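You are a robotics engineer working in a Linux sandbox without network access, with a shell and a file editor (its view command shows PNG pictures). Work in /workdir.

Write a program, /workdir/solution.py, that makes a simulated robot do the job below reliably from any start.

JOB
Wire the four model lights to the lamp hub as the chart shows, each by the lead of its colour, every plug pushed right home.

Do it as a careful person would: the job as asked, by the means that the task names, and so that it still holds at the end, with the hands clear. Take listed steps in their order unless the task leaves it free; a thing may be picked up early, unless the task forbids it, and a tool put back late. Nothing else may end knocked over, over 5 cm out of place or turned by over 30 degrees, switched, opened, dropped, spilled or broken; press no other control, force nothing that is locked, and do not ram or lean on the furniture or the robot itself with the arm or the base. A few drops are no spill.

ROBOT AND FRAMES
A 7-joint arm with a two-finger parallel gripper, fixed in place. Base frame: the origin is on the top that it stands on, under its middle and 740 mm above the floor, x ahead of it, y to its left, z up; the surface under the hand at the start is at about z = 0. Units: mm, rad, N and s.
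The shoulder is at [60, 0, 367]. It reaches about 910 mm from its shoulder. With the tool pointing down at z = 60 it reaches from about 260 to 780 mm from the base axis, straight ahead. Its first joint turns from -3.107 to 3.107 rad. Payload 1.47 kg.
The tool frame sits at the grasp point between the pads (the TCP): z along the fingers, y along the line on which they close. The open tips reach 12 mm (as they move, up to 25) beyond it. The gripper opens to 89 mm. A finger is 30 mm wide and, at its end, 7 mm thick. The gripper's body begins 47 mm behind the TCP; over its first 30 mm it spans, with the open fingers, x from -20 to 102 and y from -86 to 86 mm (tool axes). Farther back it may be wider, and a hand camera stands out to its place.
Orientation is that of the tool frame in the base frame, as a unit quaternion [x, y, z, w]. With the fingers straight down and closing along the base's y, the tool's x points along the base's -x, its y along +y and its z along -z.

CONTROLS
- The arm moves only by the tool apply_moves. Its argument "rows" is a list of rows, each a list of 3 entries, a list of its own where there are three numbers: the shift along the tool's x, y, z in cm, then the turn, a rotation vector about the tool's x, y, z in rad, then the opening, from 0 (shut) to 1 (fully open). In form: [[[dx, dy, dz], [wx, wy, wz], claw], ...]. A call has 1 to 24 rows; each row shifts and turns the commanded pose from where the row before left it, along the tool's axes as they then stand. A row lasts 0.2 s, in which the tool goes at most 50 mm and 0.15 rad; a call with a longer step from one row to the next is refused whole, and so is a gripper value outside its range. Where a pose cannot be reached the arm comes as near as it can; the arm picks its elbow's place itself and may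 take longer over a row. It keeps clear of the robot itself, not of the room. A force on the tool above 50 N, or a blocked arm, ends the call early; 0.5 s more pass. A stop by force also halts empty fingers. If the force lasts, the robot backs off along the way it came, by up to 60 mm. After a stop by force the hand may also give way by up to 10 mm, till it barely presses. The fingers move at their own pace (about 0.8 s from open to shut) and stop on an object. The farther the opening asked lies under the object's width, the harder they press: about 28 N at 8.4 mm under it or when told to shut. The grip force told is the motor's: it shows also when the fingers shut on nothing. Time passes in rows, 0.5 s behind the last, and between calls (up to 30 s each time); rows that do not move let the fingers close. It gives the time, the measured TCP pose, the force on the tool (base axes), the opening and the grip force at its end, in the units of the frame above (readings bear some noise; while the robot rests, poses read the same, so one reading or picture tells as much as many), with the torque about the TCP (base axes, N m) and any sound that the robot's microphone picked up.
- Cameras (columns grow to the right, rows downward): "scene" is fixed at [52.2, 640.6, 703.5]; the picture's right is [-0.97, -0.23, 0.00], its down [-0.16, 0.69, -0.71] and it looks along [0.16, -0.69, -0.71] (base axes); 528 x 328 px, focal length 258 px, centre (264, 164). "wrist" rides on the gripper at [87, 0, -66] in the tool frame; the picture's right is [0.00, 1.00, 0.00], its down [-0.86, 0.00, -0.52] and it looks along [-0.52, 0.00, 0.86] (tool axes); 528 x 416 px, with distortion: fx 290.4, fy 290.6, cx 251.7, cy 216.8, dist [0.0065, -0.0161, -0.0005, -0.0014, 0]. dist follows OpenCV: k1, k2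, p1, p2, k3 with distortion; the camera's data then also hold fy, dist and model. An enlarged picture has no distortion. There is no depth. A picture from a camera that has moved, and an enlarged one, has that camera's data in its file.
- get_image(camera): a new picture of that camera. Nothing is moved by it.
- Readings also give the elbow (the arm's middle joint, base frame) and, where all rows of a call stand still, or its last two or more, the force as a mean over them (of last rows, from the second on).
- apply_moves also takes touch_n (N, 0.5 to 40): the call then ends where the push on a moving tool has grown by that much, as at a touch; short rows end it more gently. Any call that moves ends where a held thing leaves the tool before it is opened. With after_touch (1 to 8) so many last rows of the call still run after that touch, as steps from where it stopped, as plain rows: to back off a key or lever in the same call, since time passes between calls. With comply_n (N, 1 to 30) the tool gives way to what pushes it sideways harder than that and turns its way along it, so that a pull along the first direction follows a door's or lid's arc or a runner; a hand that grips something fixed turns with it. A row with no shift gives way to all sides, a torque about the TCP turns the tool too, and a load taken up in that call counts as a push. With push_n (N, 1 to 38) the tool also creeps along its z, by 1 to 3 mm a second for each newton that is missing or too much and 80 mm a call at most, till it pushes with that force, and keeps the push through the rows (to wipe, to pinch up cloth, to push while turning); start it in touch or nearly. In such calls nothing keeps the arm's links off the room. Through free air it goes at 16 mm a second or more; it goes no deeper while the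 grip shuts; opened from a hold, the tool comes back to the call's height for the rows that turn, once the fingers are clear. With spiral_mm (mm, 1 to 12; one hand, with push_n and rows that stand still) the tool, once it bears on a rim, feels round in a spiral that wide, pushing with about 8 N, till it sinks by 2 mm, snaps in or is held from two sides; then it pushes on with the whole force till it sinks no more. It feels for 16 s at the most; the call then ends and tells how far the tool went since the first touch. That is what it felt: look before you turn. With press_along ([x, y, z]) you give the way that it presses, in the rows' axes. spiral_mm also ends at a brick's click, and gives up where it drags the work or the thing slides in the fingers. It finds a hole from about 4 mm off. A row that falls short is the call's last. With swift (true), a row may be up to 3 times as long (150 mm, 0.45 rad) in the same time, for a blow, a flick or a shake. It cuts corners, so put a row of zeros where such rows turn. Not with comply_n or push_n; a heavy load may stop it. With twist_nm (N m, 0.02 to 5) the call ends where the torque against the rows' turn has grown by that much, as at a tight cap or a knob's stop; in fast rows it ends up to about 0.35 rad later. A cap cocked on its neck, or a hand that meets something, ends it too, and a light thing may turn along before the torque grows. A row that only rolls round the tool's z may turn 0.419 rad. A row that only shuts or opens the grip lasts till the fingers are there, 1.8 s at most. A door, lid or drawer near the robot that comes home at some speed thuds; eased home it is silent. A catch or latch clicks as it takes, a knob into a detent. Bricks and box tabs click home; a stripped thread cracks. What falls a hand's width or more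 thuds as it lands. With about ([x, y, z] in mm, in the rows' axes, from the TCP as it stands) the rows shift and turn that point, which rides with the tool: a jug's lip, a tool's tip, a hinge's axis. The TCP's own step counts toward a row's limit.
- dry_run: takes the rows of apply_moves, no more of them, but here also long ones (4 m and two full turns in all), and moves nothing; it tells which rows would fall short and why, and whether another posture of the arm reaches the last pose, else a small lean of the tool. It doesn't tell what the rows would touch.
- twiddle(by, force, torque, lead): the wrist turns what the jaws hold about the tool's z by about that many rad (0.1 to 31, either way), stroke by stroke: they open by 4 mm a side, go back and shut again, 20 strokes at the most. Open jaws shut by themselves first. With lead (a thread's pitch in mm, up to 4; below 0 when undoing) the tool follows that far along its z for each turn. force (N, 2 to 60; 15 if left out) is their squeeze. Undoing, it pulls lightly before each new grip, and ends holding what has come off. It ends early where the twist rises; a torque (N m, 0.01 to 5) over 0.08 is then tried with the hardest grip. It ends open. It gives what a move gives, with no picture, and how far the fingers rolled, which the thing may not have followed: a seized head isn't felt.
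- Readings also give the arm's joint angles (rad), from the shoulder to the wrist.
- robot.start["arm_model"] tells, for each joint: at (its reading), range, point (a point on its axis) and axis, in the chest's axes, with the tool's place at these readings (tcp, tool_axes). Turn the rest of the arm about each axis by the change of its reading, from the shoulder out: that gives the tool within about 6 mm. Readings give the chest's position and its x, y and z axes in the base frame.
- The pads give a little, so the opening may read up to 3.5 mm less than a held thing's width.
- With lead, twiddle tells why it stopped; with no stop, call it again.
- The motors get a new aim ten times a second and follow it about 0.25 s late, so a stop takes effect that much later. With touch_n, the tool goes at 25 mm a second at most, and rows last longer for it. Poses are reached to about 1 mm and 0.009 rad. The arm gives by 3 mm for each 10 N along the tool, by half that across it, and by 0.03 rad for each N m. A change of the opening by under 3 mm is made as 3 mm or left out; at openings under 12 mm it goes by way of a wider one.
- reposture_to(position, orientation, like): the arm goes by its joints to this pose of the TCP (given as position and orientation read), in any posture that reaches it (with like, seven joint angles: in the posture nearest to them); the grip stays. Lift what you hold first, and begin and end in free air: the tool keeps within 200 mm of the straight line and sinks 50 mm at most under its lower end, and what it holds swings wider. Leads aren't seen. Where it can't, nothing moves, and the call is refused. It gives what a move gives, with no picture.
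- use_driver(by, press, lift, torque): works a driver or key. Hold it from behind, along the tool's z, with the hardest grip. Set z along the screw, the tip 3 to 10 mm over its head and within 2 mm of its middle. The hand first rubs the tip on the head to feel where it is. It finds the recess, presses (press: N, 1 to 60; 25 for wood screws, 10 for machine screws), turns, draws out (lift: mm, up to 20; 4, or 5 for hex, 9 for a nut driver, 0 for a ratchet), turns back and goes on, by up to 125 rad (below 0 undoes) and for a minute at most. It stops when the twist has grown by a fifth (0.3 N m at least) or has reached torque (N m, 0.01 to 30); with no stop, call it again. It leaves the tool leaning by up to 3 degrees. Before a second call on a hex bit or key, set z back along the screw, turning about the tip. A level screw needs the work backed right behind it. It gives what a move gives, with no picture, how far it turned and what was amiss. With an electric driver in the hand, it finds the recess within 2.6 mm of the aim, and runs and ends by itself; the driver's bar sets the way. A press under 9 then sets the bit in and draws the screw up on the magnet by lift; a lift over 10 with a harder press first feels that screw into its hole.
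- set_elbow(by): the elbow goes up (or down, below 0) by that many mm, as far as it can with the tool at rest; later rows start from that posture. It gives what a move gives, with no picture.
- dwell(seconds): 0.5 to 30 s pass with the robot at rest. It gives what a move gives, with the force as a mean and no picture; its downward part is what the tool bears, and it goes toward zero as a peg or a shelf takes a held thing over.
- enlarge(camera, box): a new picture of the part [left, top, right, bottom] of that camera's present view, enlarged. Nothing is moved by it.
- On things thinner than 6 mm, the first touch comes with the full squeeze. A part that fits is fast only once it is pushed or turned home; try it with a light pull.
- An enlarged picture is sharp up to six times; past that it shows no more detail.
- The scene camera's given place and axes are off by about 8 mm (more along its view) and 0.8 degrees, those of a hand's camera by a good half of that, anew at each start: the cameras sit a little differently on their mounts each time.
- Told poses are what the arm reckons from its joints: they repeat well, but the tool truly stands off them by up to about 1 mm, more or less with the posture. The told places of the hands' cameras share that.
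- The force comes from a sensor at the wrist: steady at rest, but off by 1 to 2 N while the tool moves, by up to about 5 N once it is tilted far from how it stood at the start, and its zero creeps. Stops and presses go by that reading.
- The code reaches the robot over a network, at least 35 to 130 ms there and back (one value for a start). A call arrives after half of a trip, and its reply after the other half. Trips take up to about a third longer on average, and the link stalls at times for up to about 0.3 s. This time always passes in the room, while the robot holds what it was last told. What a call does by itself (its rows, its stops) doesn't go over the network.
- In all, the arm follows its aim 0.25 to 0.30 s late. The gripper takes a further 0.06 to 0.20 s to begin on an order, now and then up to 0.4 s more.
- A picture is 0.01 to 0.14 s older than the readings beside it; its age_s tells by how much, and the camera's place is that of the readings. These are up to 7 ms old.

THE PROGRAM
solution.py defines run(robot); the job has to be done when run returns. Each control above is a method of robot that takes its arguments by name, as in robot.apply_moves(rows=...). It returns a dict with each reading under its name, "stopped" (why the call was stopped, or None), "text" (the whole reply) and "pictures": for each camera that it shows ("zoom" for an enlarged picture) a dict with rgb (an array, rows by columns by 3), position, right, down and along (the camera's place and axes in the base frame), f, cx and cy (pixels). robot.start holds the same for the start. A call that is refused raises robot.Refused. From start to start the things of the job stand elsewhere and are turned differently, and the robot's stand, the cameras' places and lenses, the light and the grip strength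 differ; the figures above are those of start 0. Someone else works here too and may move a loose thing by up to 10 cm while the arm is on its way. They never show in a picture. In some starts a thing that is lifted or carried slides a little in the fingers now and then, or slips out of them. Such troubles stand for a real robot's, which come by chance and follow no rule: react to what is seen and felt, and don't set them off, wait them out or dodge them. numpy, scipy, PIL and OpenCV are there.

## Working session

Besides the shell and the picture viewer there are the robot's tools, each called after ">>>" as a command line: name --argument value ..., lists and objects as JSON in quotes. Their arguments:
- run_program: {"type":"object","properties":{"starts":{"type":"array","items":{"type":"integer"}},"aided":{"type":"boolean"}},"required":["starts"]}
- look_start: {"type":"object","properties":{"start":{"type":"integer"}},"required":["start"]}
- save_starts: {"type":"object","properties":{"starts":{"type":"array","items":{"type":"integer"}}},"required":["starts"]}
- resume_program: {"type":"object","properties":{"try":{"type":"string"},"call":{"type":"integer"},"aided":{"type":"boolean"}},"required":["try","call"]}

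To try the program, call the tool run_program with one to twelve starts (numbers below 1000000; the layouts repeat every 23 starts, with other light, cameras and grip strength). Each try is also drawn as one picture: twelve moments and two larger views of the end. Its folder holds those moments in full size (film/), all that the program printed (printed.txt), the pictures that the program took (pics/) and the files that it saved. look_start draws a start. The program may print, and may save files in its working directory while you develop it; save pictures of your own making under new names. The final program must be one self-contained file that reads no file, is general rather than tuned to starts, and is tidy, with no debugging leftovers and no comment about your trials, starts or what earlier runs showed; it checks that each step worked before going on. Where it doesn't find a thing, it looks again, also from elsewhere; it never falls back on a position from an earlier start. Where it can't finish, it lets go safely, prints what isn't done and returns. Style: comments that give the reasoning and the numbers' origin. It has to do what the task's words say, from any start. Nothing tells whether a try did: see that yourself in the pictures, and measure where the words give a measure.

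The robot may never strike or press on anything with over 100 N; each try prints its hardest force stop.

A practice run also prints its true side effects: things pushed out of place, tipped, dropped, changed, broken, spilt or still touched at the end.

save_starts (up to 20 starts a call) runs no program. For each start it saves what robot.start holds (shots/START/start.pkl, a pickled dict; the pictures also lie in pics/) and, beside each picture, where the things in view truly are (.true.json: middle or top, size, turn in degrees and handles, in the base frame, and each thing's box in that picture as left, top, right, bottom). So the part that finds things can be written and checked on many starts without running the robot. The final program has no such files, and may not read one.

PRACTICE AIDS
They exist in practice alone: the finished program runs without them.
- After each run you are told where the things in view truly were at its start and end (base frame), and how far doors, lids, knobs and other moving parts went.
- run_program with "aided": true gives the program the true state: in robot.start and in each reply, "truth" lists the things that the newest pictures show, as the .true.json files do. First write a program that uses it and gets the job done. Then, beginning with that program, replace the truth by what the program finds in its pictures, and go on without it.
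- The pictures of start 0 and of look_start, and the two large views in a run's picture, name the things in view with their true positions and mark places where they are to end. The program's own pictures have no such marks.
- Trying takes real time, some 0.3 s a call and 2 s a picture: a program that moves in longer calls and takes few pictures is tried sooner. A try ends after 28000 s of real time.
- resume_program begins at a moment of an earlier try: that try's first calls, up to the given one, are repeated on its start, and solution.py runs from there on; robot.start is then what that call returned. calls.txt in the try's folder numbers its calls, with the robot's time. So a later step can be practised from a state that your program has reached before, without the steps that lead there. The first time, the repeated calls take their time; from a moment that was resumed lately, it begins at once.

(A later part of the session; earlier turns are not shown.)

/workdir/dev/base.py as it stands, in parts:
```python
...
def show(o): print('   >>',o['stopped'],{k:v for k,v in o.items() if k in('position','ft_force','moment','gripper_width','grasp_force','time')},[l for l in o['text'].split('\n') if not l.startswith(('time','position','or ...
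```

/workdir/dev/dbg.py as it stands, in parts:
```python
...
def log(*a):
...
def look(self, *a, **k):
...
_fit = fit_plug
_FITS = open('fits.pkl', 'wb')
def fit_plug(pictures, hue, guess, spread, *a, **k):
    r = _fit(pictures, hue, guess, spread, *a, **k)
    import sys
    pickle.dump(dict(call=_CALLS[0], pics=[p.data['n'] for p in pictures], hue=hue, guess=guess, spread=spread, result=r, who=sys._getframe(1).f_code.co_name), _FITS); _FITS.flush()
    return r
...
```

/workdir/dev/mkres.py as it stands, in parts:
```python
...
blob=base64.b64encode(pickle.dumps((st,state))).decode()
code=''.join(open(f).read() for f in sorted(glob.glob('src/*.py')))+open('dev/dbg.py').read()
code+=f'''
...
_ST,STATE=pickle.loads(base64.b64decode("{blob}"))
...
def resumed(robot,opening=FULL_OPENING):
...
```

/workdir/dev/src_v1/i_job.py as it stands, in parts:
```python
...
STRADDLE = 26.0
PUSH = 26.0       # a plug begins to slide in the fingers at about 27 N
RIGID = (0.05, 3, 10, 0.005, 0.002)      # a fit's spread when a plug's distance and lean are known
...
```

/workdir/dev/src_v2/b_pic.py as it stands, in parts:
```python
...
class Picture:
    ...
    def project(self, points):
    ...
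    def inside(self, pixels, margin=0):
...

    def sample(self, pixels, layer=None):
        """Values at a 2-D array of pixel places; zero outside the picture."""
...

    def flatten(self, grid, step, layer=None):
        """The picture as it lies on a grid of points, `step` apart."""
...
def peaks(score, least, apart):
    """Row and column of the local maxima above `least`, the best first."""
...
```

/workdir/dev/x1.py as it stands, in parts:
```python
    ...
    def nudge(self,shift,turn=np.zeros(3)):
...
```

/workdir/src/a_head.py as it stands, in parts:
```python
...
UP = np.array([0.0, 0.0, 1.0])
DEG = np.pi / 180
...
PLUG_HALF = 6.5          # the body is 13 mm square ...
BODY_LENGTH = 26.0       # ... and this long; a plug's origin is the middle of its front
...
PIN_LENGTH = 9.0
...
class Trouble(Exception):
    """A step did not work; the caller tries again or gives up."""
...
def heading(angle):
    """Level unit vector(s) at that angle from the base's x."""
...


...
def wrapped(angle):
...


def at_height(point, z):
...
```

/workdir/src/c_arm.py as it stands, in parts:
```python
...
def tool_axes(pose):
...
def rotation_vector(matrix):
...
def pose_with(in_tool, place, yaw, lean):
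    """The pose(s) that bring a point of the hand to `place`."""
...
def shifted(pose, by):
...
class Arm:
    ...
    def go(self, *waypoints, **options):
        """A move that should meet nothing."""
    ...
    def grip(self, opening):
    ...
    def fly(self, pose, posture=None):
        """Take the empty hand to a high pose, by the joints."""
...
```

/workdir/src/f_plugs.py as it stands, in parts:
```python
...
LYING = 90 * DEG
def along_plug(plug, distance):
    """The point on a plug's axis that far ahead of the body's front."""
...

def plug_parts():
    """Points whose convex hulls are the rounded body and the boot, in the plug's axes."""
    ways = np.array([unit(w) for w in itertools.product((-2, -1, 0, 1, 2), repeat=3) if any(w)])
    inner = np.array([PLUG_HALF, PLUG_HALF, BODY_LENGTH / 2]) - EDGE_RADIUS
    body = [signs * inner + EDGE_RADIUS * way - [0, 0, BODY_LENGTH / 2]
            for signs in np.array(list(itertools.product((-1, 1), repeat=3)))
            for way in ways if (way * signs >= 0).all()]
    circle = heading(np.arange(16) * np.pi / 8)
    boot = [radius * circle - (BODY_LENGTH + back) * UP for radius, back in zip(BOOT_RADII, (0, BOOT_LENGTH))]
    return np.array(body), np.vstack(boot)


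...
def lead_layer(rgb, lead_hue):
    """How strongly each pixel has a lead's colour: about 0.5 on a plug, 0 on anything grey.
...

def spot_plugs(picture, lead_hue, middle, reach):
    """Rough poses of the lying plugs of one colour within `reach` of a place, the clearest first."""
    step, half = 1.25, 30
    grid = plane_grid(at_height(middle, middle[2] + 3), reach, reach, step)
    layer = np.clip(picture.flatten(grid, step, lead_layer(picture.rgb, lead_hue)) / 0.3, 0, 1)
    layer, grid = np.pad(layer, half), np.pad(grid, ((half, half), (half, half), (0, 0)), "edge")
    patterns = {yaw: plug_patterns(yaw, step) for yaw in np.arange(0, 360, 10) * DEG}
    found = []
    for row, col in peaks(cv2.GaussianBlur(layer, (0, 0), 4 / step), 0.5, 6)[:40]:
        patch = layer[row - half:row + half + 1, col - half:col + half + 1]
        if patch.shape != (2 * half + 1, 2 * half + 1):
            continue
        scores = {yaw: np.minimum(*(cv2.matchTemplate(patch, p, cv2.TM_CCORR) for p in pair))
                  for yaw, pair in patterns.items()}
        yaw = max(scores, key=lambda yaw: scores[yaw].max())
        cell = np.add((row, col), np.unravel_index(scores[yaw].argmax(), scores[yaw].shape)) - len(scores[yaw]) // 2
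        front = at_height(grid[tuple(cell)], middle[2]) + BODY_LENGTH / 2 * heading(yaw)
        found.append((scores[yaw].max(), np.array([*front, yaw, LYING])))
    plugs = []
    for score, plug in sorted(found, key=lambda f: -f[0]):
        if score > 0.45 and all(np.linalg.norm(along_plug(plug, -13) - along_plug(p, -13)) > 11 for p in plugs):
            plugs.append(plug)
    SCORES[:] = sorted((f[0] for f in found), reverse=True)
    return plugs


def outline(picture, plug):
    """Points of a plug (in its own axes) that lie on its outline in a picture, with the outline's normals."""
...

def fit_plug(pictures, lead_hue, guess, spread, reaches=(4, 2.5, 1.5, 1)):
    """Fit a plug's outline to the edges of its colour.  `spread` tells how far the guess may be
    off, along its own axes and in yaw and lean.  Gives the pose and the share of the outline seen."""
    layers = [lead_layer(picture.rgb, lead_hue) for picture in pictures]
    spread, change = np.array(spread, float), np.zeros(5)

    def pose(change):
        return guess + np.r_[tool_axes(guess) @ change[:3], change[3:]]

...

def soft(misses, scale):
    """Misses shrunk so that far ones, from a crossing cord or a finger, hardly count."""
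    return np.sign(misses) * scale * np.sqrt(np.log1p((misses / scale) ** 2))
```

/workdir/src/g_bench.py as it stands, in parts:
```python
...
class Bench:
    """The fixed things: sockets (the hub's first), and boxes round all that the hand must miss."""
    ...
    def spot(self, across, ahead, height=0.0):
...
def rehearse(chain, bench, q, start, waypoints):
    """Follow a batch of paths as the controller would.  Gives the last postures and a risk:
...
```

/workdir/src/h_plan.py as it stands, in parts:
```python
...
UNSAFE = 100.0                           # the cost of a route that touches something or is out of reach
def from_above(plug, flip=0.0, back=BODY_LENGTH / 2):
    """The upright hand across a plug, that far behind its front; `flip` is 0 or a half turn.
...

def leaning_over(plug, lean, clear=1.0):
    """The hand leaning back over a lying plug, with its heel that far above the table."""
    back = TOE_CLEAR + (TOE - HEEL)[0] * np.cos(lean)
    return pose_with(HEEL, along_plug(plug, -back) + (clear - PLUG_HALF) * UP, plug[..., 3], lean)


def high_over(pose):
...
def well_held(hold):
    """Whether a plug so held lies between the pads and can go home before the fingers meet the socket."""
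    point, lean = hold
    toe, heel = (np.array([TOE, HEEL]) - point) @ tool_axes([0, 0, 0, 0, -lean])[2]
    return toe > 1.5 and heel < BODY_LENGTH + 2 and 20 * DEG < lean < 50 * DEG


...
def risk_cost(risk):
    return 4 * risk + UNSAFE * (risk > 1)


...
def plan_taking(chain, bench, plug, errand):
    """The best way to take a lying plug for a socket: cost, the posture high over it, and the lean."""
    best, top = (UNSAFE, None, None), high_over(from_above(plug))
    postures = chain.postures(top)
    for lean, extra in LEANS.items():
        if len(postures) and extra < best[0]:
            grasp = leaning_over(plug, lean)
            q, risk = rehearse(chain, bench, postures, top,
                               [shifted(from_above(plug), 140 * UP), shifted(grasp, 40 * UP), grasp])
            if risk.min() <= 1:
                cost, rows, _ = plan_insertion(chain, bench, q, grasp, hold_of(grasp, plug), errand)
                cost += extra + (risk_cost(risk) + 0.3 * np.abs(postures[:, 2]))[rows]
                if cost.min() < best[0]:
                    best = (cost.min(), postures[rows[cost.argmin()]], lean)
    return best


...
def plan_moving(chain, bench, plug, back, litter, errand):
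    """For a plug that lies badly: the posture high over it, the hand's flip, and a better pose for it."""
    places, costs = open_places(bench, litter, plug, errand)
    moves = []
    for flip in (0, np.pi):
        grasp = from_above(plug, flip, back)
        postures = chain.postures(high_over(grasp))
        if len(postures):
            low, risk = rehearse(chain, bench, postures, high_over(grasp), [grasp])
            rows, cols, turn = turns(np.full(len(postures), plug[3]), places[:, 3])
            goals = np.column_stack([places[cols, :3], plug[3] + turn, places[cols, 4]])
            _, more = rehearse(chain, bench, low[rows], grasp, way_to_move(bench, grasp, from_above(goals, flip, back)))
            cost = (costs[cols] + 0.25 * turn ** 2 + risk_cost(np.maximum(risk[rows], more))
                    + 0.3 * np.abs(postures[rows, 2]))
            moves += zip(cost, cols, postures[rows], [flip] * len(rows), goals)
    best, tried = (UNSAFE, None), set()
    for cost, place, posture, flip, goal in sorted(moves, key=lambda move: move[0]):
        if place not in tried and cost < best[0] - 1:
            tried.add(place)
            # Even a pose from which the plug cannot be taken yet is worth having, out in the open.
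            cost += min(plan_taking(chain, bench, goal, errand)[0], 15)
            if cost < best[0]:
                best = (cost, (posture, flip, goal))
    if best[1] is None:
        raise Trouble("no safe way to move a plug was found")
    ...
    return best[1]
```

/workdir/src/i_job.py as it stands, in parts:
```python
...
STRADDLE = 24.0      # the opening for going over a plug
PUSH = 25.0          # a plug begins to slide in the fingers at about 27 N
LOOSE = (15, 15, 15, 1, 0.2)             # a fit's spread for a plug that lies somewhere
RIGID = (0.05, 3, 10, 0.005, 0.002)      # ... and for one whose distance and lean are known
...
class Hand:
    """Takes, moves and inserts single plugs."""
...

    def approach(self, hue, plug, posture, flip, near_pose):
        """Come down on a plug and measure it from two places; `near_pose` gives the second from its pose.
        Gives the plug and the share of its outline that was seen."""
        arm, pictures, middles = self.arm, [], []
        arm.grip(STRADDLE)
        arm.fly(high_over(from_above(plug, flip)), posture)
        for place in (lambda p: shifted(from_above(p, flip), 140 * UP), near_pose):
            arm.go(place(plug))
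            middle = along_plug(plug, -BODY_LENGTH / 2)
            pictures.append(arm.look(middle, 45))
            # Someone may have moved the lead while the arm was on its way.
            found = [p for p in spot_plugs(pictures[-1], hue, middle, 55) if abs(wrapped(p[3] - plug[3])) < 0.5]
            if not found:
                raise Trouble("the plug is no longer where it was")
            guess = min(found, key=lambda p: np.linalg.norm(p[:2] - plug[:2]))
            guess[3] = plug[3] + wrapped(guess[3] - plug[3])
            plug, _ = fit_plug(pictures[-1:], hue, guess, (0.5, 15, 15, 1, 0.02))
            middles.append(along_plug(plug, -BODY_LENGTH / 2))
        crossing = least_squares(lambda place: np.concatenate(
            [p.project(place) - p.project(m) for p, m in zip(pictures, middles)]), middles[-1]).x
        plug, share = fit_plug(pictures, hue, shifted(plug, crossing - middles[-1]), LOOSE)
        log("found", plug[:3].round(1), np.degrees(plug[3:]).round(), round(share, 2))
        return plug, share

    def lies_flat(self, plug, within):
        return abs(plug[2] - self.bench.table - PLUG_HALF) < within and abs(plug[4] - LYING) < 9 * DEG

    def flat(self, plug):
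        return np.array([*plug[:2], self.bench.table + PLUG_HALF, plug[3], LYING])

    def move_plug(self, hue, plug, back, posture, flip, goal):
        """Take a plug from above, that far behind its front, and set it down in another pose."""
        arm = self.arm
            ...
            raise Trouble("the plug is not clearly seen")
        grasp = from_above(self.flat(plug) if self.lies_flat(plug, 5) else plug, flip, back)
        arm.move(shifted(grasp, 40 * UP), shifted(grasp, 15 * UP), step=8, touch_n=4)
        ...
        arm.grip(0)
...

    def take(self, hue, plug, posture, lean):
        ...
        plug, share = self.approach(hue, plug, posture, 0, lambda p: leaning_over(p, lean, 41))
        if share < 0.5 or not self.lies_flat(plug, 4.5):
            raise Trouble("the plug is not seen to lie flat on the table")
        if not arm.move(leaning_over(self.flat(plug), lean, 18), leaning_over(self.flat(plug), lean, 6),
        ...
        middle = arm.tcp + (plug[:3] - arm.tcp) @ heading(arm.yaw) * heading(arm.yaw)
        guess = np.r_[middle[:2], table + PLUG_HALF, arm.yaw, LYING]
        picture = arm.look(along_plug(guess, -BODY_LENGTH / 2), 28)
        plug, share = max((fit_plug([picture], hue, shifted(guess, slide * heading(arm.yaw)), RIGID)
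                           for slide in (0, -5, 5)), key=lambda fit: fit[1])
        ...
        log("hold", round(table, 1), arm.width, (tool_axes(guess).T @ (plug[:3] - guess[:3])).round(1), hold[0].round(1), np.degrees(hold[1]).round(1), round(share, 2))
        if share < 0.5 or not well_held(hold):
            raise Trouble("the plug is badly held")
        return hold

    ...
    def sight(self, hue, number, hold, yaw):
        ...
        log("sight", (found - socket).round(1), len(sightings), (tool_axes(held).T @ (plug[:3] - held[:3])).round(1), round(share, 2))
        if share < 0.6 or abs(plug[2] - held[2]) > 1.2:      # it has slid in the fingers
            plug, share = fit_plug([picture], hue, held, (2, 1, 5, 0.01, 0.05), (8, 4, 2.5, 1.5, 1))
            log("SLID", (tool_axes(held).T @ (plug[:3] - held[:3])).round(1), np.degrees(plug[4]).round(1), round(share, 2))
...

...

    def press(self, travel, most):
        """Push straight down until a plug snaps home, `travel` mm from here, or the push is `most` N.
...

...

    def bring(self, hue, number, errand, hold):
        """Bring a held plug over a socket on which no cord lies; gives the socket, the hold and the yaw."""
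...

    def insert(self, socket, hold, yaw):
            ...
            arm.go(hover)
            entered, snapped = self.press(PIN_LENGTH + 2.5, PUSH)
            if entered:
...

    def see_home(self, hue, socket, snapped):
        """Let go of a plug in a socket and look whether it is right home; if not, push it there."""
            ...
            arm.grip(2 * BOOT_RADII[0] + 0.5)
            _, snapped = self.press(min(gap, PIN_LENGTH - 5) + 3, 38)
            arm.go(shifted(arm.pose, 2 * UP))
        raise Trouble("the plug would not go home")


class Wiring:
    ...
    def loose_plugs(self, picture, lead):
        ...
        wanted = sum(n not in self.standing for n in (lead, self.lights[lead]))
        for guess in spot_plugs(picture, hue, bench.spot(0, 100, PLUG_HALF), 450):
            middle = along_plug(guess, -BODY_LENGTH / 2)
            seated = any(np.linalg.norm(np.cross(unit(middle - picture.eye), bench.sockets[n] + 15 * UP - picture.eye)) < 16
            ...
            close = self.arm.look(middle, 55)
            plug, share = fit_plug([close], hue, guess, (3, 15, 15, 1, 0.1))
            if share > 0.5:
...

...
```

View /workdir/v/a.png

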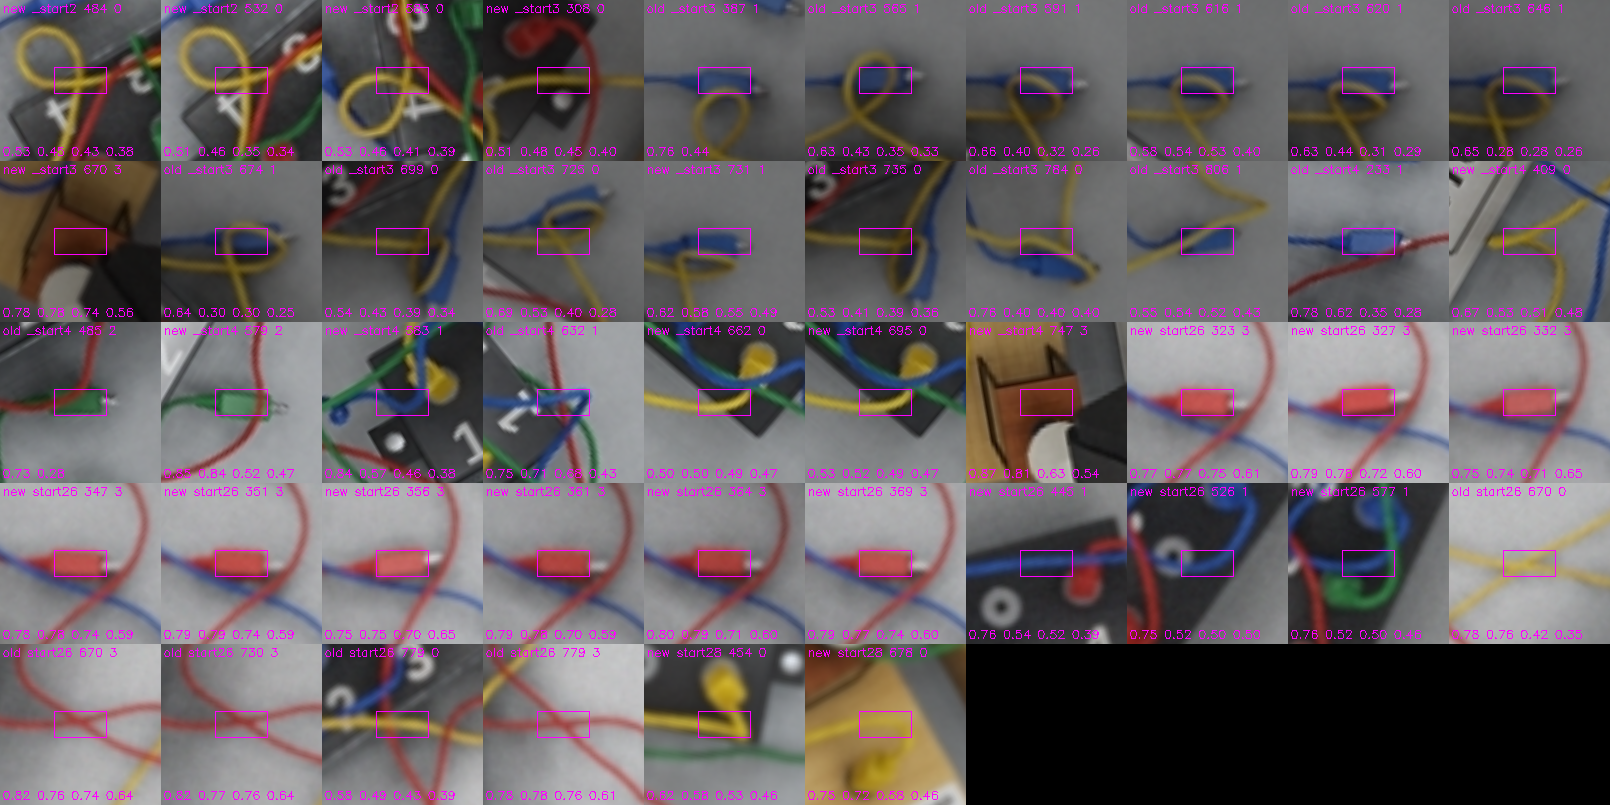

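```bash
cd /workdir && python3 - <<'E'
def sub(path, old, new, count=1):
    s=open(path).read()
    assert old in s, (path, old[:60])
    open(path,'w').write(s.replace(old,new,count))
f='src/f_plugs.py'
sub(f,"def spot_plugs(picture, lead_hue, middle, reach):","def spot_plugs(picture, lead_hue, hues, middle, reach):")
sub(f,'''    layer = np.clip(picture.flatten(grid, step, lead_layer(picture.rgb, lead_hue)) / 0.3, 0, 1)
''','''    own, *others = (np.clip(picture.flatten(grid, step, lead_layer(picture.rgb, hue)) / 0.3, 0, 1)
                    for hue in sorted(hues, key=lambda hue: hue != lead_hue))
    layer = np.minimum(own + 0.45 * np.max(others, 0), 1)      # under another lead there may be either
''')
sub(f,"peaks(cv2.GaussianBlur(layer, (0, 0), 4 / step), 0.5, 6)[:40]","peaks(np.pad(cv2.GaussianBlur(own, (0, 0), 4 / step), half), 0.45, 6)[:40]")
sub(f,"    SCORES[:] = sorted((f[0] for f in found), reverse=True)\n","")
s=open(f).read()
a=s.index('def fit_plug'); b=s.index('def soft')
s=s[:a]+'''def fit_plug(picture, lead_hue, guess, spread, reaches=(4, 2.5, 1.5, 1)):
    """Fit a plug's outline to the edges of its colour.  `spread` tells how far the guess may be
    off, along its own axes and in yaw and lean.  Gives the pose and the share of the outline seen."""
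    layer, spread, change = lead_layer(picture.rgb, lead_hue), np.array(spread, float), np.zeros(5)

    def pose(change):
        return guess + np.r_[tool_axes(guess) @ change[:3], change[3:]]

    def pixels(change):
        plug = pose(change)
        return picture.project(plug[:3] + points @ tool_axes(plug).T)

    def misses(change):
        return ((pixels(change) - edge) * normals).sum(1) * seen / scale

    scale = picture.scale(guess[:3])
    for reach in reaches:
        points, normals = outline(picture, pose(change))
        near, offsets = pixels(change), np.arange(-reach, reach + 0.01, 0.05) * scale
        profile = picture.sample(near[:, None] + normals[:, None] * offsets[:, None], layer)
        fall = -np.gradient(cv2.GaussianBlur(profile, (0, 0), 3, sigmaY=0.01), axis=1)
        weight = np.clip(fall - 0.6 * fall.max(1, keepdims=True), 0, None) ** 2 + 1e-12
        seen = (np.ptp(profile, axis=1) > 0.1) & (fall.max(1) > 0.002) & picture.inside(near, reach * scale)
        edge = near + normals * (weight @ offsets / weight.sum(1))[:, None]
        # The misses of neighbouring points are not independent: the guess weighs as for 0.5 mm noise.
        change = least_squares(lambda c: np.r_[soft(misses(c), reach / 5), 0.5 * c / spread], change,
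                               x_scale=[1, 1, 1, 0.05, 0.05]).x
    return pose(change), np.mean(seen & (np.abs(misses(change)) < 0.6))


'''+s[b:]
s=s.replace('''def plug_parts():''','''def middle_of(plug):
    return along_plug(plug, -BODY_LENGTH / 2)


def plug_at(middle, yaw, lean):
    return pose_with([0, 0, -BODY_LENGTH / 2], middle, yaw, lean)


def plug_parts():''')
s=s.replace("np.linalg.norm(along_plug(plug, -13) - along_plug(p, -13)) > 11","np.linalg.norm(middle_of(plug) - middle_of(p)) > 11")
s=s.replace('''        front = at_height(grid[tuple(cell)], middle[2]) + BODY_LENGTH / 2 * heading(yaw)
        found.append((scores[yaw].max(), np.array([*front, yaw, LYING])))
''','''        found.append((scores[yaw].max(), plug_at(at_height(grid[tuple(cell)], middle[2]), yaw, LYING)))
''')
open(f,'w').write(s)

h='src/h_plan.py'
sub(h,'''def leaning_over(''','''def beside(bench, plug, flip=0.0):
    """The upright hand over a plug and off to its open side, from where its height and tilt show."""
    left = heading(plug[3] + np.pi / 2)
    return shifted(from_above(plug, flip), 130 * UP + np.copysign(100, (bench.spot(0, 150) - plug[:3]) @ left) * left)


def leaning_over(''')
sub(h,"    return 4 * risk + UNSAFE * (risk > 1)","    return 3 * risk + 5 * risk ** 2 + UNSAFE * (risk > 1)")
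sub(h,"best, top = (UNSAFE, None, None), high_over(from_above(plug))","best, top = (UNSAFE, None, None), high_over(beside(bench, plug))")
sub(h,'''            q, risk = rehearse(chain, bench, postures, top,
                               [shifted(from_above(plug), 140 * UP), shifted(grasp, 40 * UP), grasp])''','''            q, risk = rehearse(chain, bench, postures, top, [beside(bench, plug), shifted(grasp, 40 * UP), grasp])''')
sub(h,'''        grasp = from_above(plug, flip, back)
        postures = chain.postures(high_over(grasp))
        if len(postures):
            low, risk = rehearse(chain, bench, postures, high_over(grasp), [grasp])
''','''        grasp, view = from_above(plug, flip, back), beside(bench, plug, flip)
        postures = chain.postures(high_over(view))
        if len(postures):
            low, risk = rehearse(chain, bench, postures, high_over(view), [view, shifted(grasp, 70 * UP), grasp])
''')

j='src/i_job.py'
s=open(j).read()
a=s.index('    def approach('); b=s.index('    def move_plug(')
s=s[:a]+'''    def approach(self, hue, plug, posture, flip, near_pose):
        """Come down on a plug and measure it from two places; `near_pose` gives the second from its pose.
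        Gives the plug and the share of its outline that was seen."""
        arm, bench, views = self.arm, self.bench, []
        arm.grip(STRADDLE)
        arm.fly(high_over(beside(bench, plug, flip)), posture)
        for place in (lambda plug: beside(bench, plug, flip), near_pose):
            arm.go(place(plug))
            picture = arm.look(middle_of(plug), 45)
            # Someone may have moved the lead while the arm was on its way.
            found = [p for p in spot_plugs(picture, hue, self.hues, middle_of(plug), 55) if abs(wrapped(p[3] - plug[3])) < 0.5]
            if not found:
                raise Trouble("the plug is no longer where it was")
            guess = min(found, key=lambda p: np.linalg.norm(p[:2] - plug[:2]))
            guess[3] = plug[3] + wrapped(guess[3] - plug[3])
            plug, _ = fit_plug(picture, hue, guess, LYING_THERE)
            views.append((picture, middle_of(plug)))
        # A plug whose cord rests on something is tilted.  From the side that looks like a turn; from above it does not.
        tilted, _ = fit_plug(views[0][0], hue, plug_at(views[0][1], *plug[3:]), (0.5, 15, 15, 0.002, 0.3))
        crossing = least_squares(lambda place: np.concatenate(
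            [(view.project(place) - view.project(middle)) * view.scale(place) for view, middle in views]), middle_of(plug)).x
        plug, share = fit_plug(picture, hue, plug_at(crossing, plug[3], tilted[4]), LYING_THERE)
        log("found", plug[:3].round(1), np.degrees(plug[3:]).round(1), round(share, 2), round(_, 2))
        return plug, share

    def on_table(self, plug, within):
        return abs(plug[2] - self.bench.table - PLUG_HALF) < within and abs(plug[4] - LYING) < 16 * DEG

    def flat(self, plug):
        return np.array([*plug[:2], self.bench.table + PLUG_HALF, plug[3], LYING])

'''+s[b:]
s=s.replace("from_above(self.flat(plug) if self.lies_flat(plug, 5) else plug, flip, back)","from_above(np.r_[self.flat(plug)[:4], plug[4]] if self.on_table(plug, 5) else plug, flip, back)")
s=s.replace('''        if share < 0.5 or not self.lies_flat(plug, 4.5):
            raise Trouble("the plug is not seen to lie flat on the table")''','''        if share < 0.5 or not self.on_table(plug, 4.5):
            raise Trouble("the plug is not seen to lie on the table")''')
s=s.replace('''        guess = np.r_[middle[:2], table + PLUG_HALF, arm.yaw, LYING]
        picture = arm.look(along_plug(guess, -BODY_LENGTH / 2), 28)
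        plug, share = max((fit_plug([picture], hue''','''        tilt = (plug[4] - LYING) * (abs(plug[4] - LYING) > 3 * DEG)      # less is within the error of the views
        guess = np.r_[middle[:2], table + PLUG_HALF + max(BODY_LENGTH * np.sin(tilt), 0), arm.yaw, LYING + tilt]
        picture = arm.look(middle_of(guess), 28)
        plug, share = max((fit_plug(picture, hue''')
s=s.replace("fit_plug([picture],","fit_plug(picture,").replace("fit_plug([close],","fit_plug(close,")
s=s.replace("LOOSE = (15, 15, 15, 1, 0.2)             # a fit's spread for a plug that lies somewhere","LYING_THERE = (0.5, 15, 15, 1, 0.005)    # a fit's spread for a plug whose height and lean are known")
s=s.replace("spot_plugs(picture, hue, bench.spot(0, 100, PLUG_HALF), 450)","spot_plugs(picture, hue, self.hues, bench.spot(0, 100, PLUG_HALF), 450)")
s=s.replace("middle = along_plug(guess, -BODY_LENGTH / 2)","middle = middle_of(guess)")
s=s.replace('''        if share < 0.6 or abs(plug[2] - held[2]) > 1.2:      # it has slid in the fingers
            plug, share = fit_plug(picture, hue, held, (2, 1, 5, 0.01, 0.05), (8, 4, 2.5, 1.5, 1))''','''        if share < 0.4 or abs(plug[2] - held[2]) > 1.5:      # it has slid in the fingers
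            plug, share = fit_plug(picture, hue, held, (0.5, 1, 5, 0.01, 0.03), (8, 4, 2.5, 1.5, 1))''')
s=s.replace('''        if share < 0.5 or not well_held(hold):
            raise Trouble("the plug has shifted''','''        if share < 0.35 or not well_held(hold):
            raise Trouble("the plug has shifted''')
a=s.index('    def press('); b=s.index('    def bring(')
s=s[:a]+'''    def press(self, socket, travel, most):
        """Push straight down until a plug snaps home, `travel` mm from here, with at most about `most` N.
        Gives whether the pin is in the hole, and whether it snapped.

        Under load the arm gives sideways, by half as much as upward, and would jam the pin:
        so every step also steers against the side force (the arm gives about 0.6 mm for each
        newton) and against the tilt.  A stiff plug is also twisted to and fro, which eases its friction."""
        arm, trace = self.arm, []
        rest, start, straight = arm.force, arm.tcp, arm.axes
        force, shifts, tilts = np.zeros((3, 3))
        twist, stalls, touched, snapped, entered = 0.0, 0, None, False, True
        for _ in range(45):
            turn = (np.copysign(4 * DEG, -twist) - twist) * (force[2] > 16 and not snapped) * UP
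            shift = (0.6 * at_height(force, 0) * (force[2] > 1.5) + np.cross(turn, arm.tcp - socket)
                     - min(2, 0.6 * (most - force[2])) * UP)
            tilt = 0.7 * rotation_vector(straight @ arm.axes.T)
            arm.nudge(shift, tilt + turn)
            shifts, tilts, twist = shifts + shift, tilts + tilt, twist + turn[2]
            straight = Rotation.from_rotvec(turn).as_matrix() @ straight
            force, gap = arm.force - rest, travel + (arm.tcp - start)[2]
            stalls += force[2] > most - 3
            trace.append("%.1f:%.0f/%.0f%s" % (gap, force[2], np.hypot(*force[:2]), "S" * ("snap" in arm.reply["text"])))
            if touched is None and force[2] > 2:
                touched = gap
            if force[2] > 13 and gap > PIN_LENGTH - 2 and touched - gap < 1.3:
                entered = False
            if not entered or snapped and (force[2] > 15 or gap < 0) or stalls > 5 or gap < -5:
                break
            snapped |= "snap" in arm.reply["text"]      # one more step follows the snap
        log("press", *trace)
        snapped |= "snap" in arm.reply["text"]
        arm.nudge(arm.tcp - start - shifts, -tilts)      # unload, or the arm would jump when the fingers part
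        return entered, snapped

'''+s[b:]
s=s.replace("self.press(PIN_LENGTH + 2.5, PUSH)","self.press(socket, PIN_LENGTH + 2.5, PUSH)")
s=s.replace('''            _, snapped = self.press(min(gap, PIN_LENGTH - 5) + 3, 38)
            arm.go(shifted(arm.pose, 2 * UP))
''','''            _, snapped = self.press(socket, min(gap, PIN_LENGTH - 5) + 3, 42)
''')
s=s.replace("PUSH = 25.0 ","PUSH = 26.0 ")
open(j,'w').write(s)
sub('src/h_plan.py','20 * DEG < lean < 50 * DEG','12 * DEG < lean < 52 * DEG')
sub('dev/dbg.py',"def fit_plug(pictures, hue","def fit_plug(picture, hue"); sub('dev/dbg.py',"_fit(pictures, hue","_fit(picture, hue"); sub('dev/dbg.py',"pics=[p.data['n'] for p in pictures]","pics=[picture.data['n']]")
E
cat > dev/x2.py <<'E'
def run(robot):
    arm=resumed(robot,STRADDLE)
    mount,gains,sockets,front,hues,lights=STATE[:6]
    bench=Bench(sockets,front); hand=Hand(arm,bench,hues)
    arm.go(shifted(arm.pose,45*arm.axes[:,2]),step=15)
    try: hand.see_home(hues[0],sockets[0]+[.6,1,-.1],False)
    finally: print(open('log.txt').read())
E
python3 dev/mkres.py runs/022_start28 dev/x2.py && python3 -c "import solution"
```

```text
(no output)
```

>>> resume_program --try "022_start28" --call 142

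```text
start 28: the program ran to its end; ended at 268 s after 28 calls; force stops 1, the hardest at 50 N; side effects: none; picture: runs/024_start28/film.png
truly, at the start (base frame, mm): blue lead middle [247.0, 49.0, 2.0]; blue plug middle [375.0, 6.0, 7.0], turned -29.0 degrees; blue plug middle [345.0, -32.0, 7.0], turned -16.0 degrees; red lead middle [335.0, -10.0, 4.0]; red plug middle [441.0, 62.0, 7.0], turned 33.0 degrees; red plug middle [461.0, 18.0, 7.0], turned 43.0 degrees; yellow lead middle [677.0, -16.0, 2.0]; yellow plug middle [545.0, 11.0, 7.0], turned 178.0 degrees; yellow plug middle [552.0, -38.0, 7.0], turned 26.0 degrees; green lead middle [687.0, 125.0, 2.0]; green plug middle [553.0, 109.0, 7.0], turned 117.0 degrees; green plug middle [575.0, 65.0, 7.0], turned 135.0 degrees; wiring chart middle [439.0, -307.0, 133.0], turned 180.0 degrees
truly, at the end (base frame, mm): blue lead middle [247.0, 49.0, 2.0]; blue plug middle [375.0, 6.0, 7.0], turned -29.0 degrees; blue plug middle [345.0, -32.0, 7.0], turned -16.0 degrees; red lead middle [335.0, -10.0, 4.0]; red plug middle [441.0, 62.0, 7.0], turned -67.0 degrees; red plug middle [461.0, 18.0, 7.0], turned 45.0 degrees; yellow lead middle [499.0, -50.0, 22.0]; yellow plug middle [510.0, 68.0, 7.0], turned 64.0 degrees; yellow plug middle [519.0, -106.0, 42.0], turned 158.0 degrees; green lead middle [687.0, 125.0, 2.0]; green plug middle [553.0, 109.0, 7.0], turned 117.0 degrees; green plug middle [575.0, 65.0, 7.0], turned 84.0 degrees; wiring chart middle [439.0, -307.0, 133.0], turned 180.0 degrees
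[5] seated [-0.1 -0.1  3.5] 1.0 False
[24] press 4.2:0/0 3.1:3/0 3.0:6/1 3.0:10/1 2.7:13/1 2.6:14/1 2.1:19/1 1.8:22/1 1.3:23/1 0.7:27/1 0.5:31/2 0.5:34/1 0.4:36/1 0.5:38/1 0.4:45/3 -4.6:28/6S -1.9:3/3
[28] seated [-0.3 -0.4  1.2] 0.83 True
```

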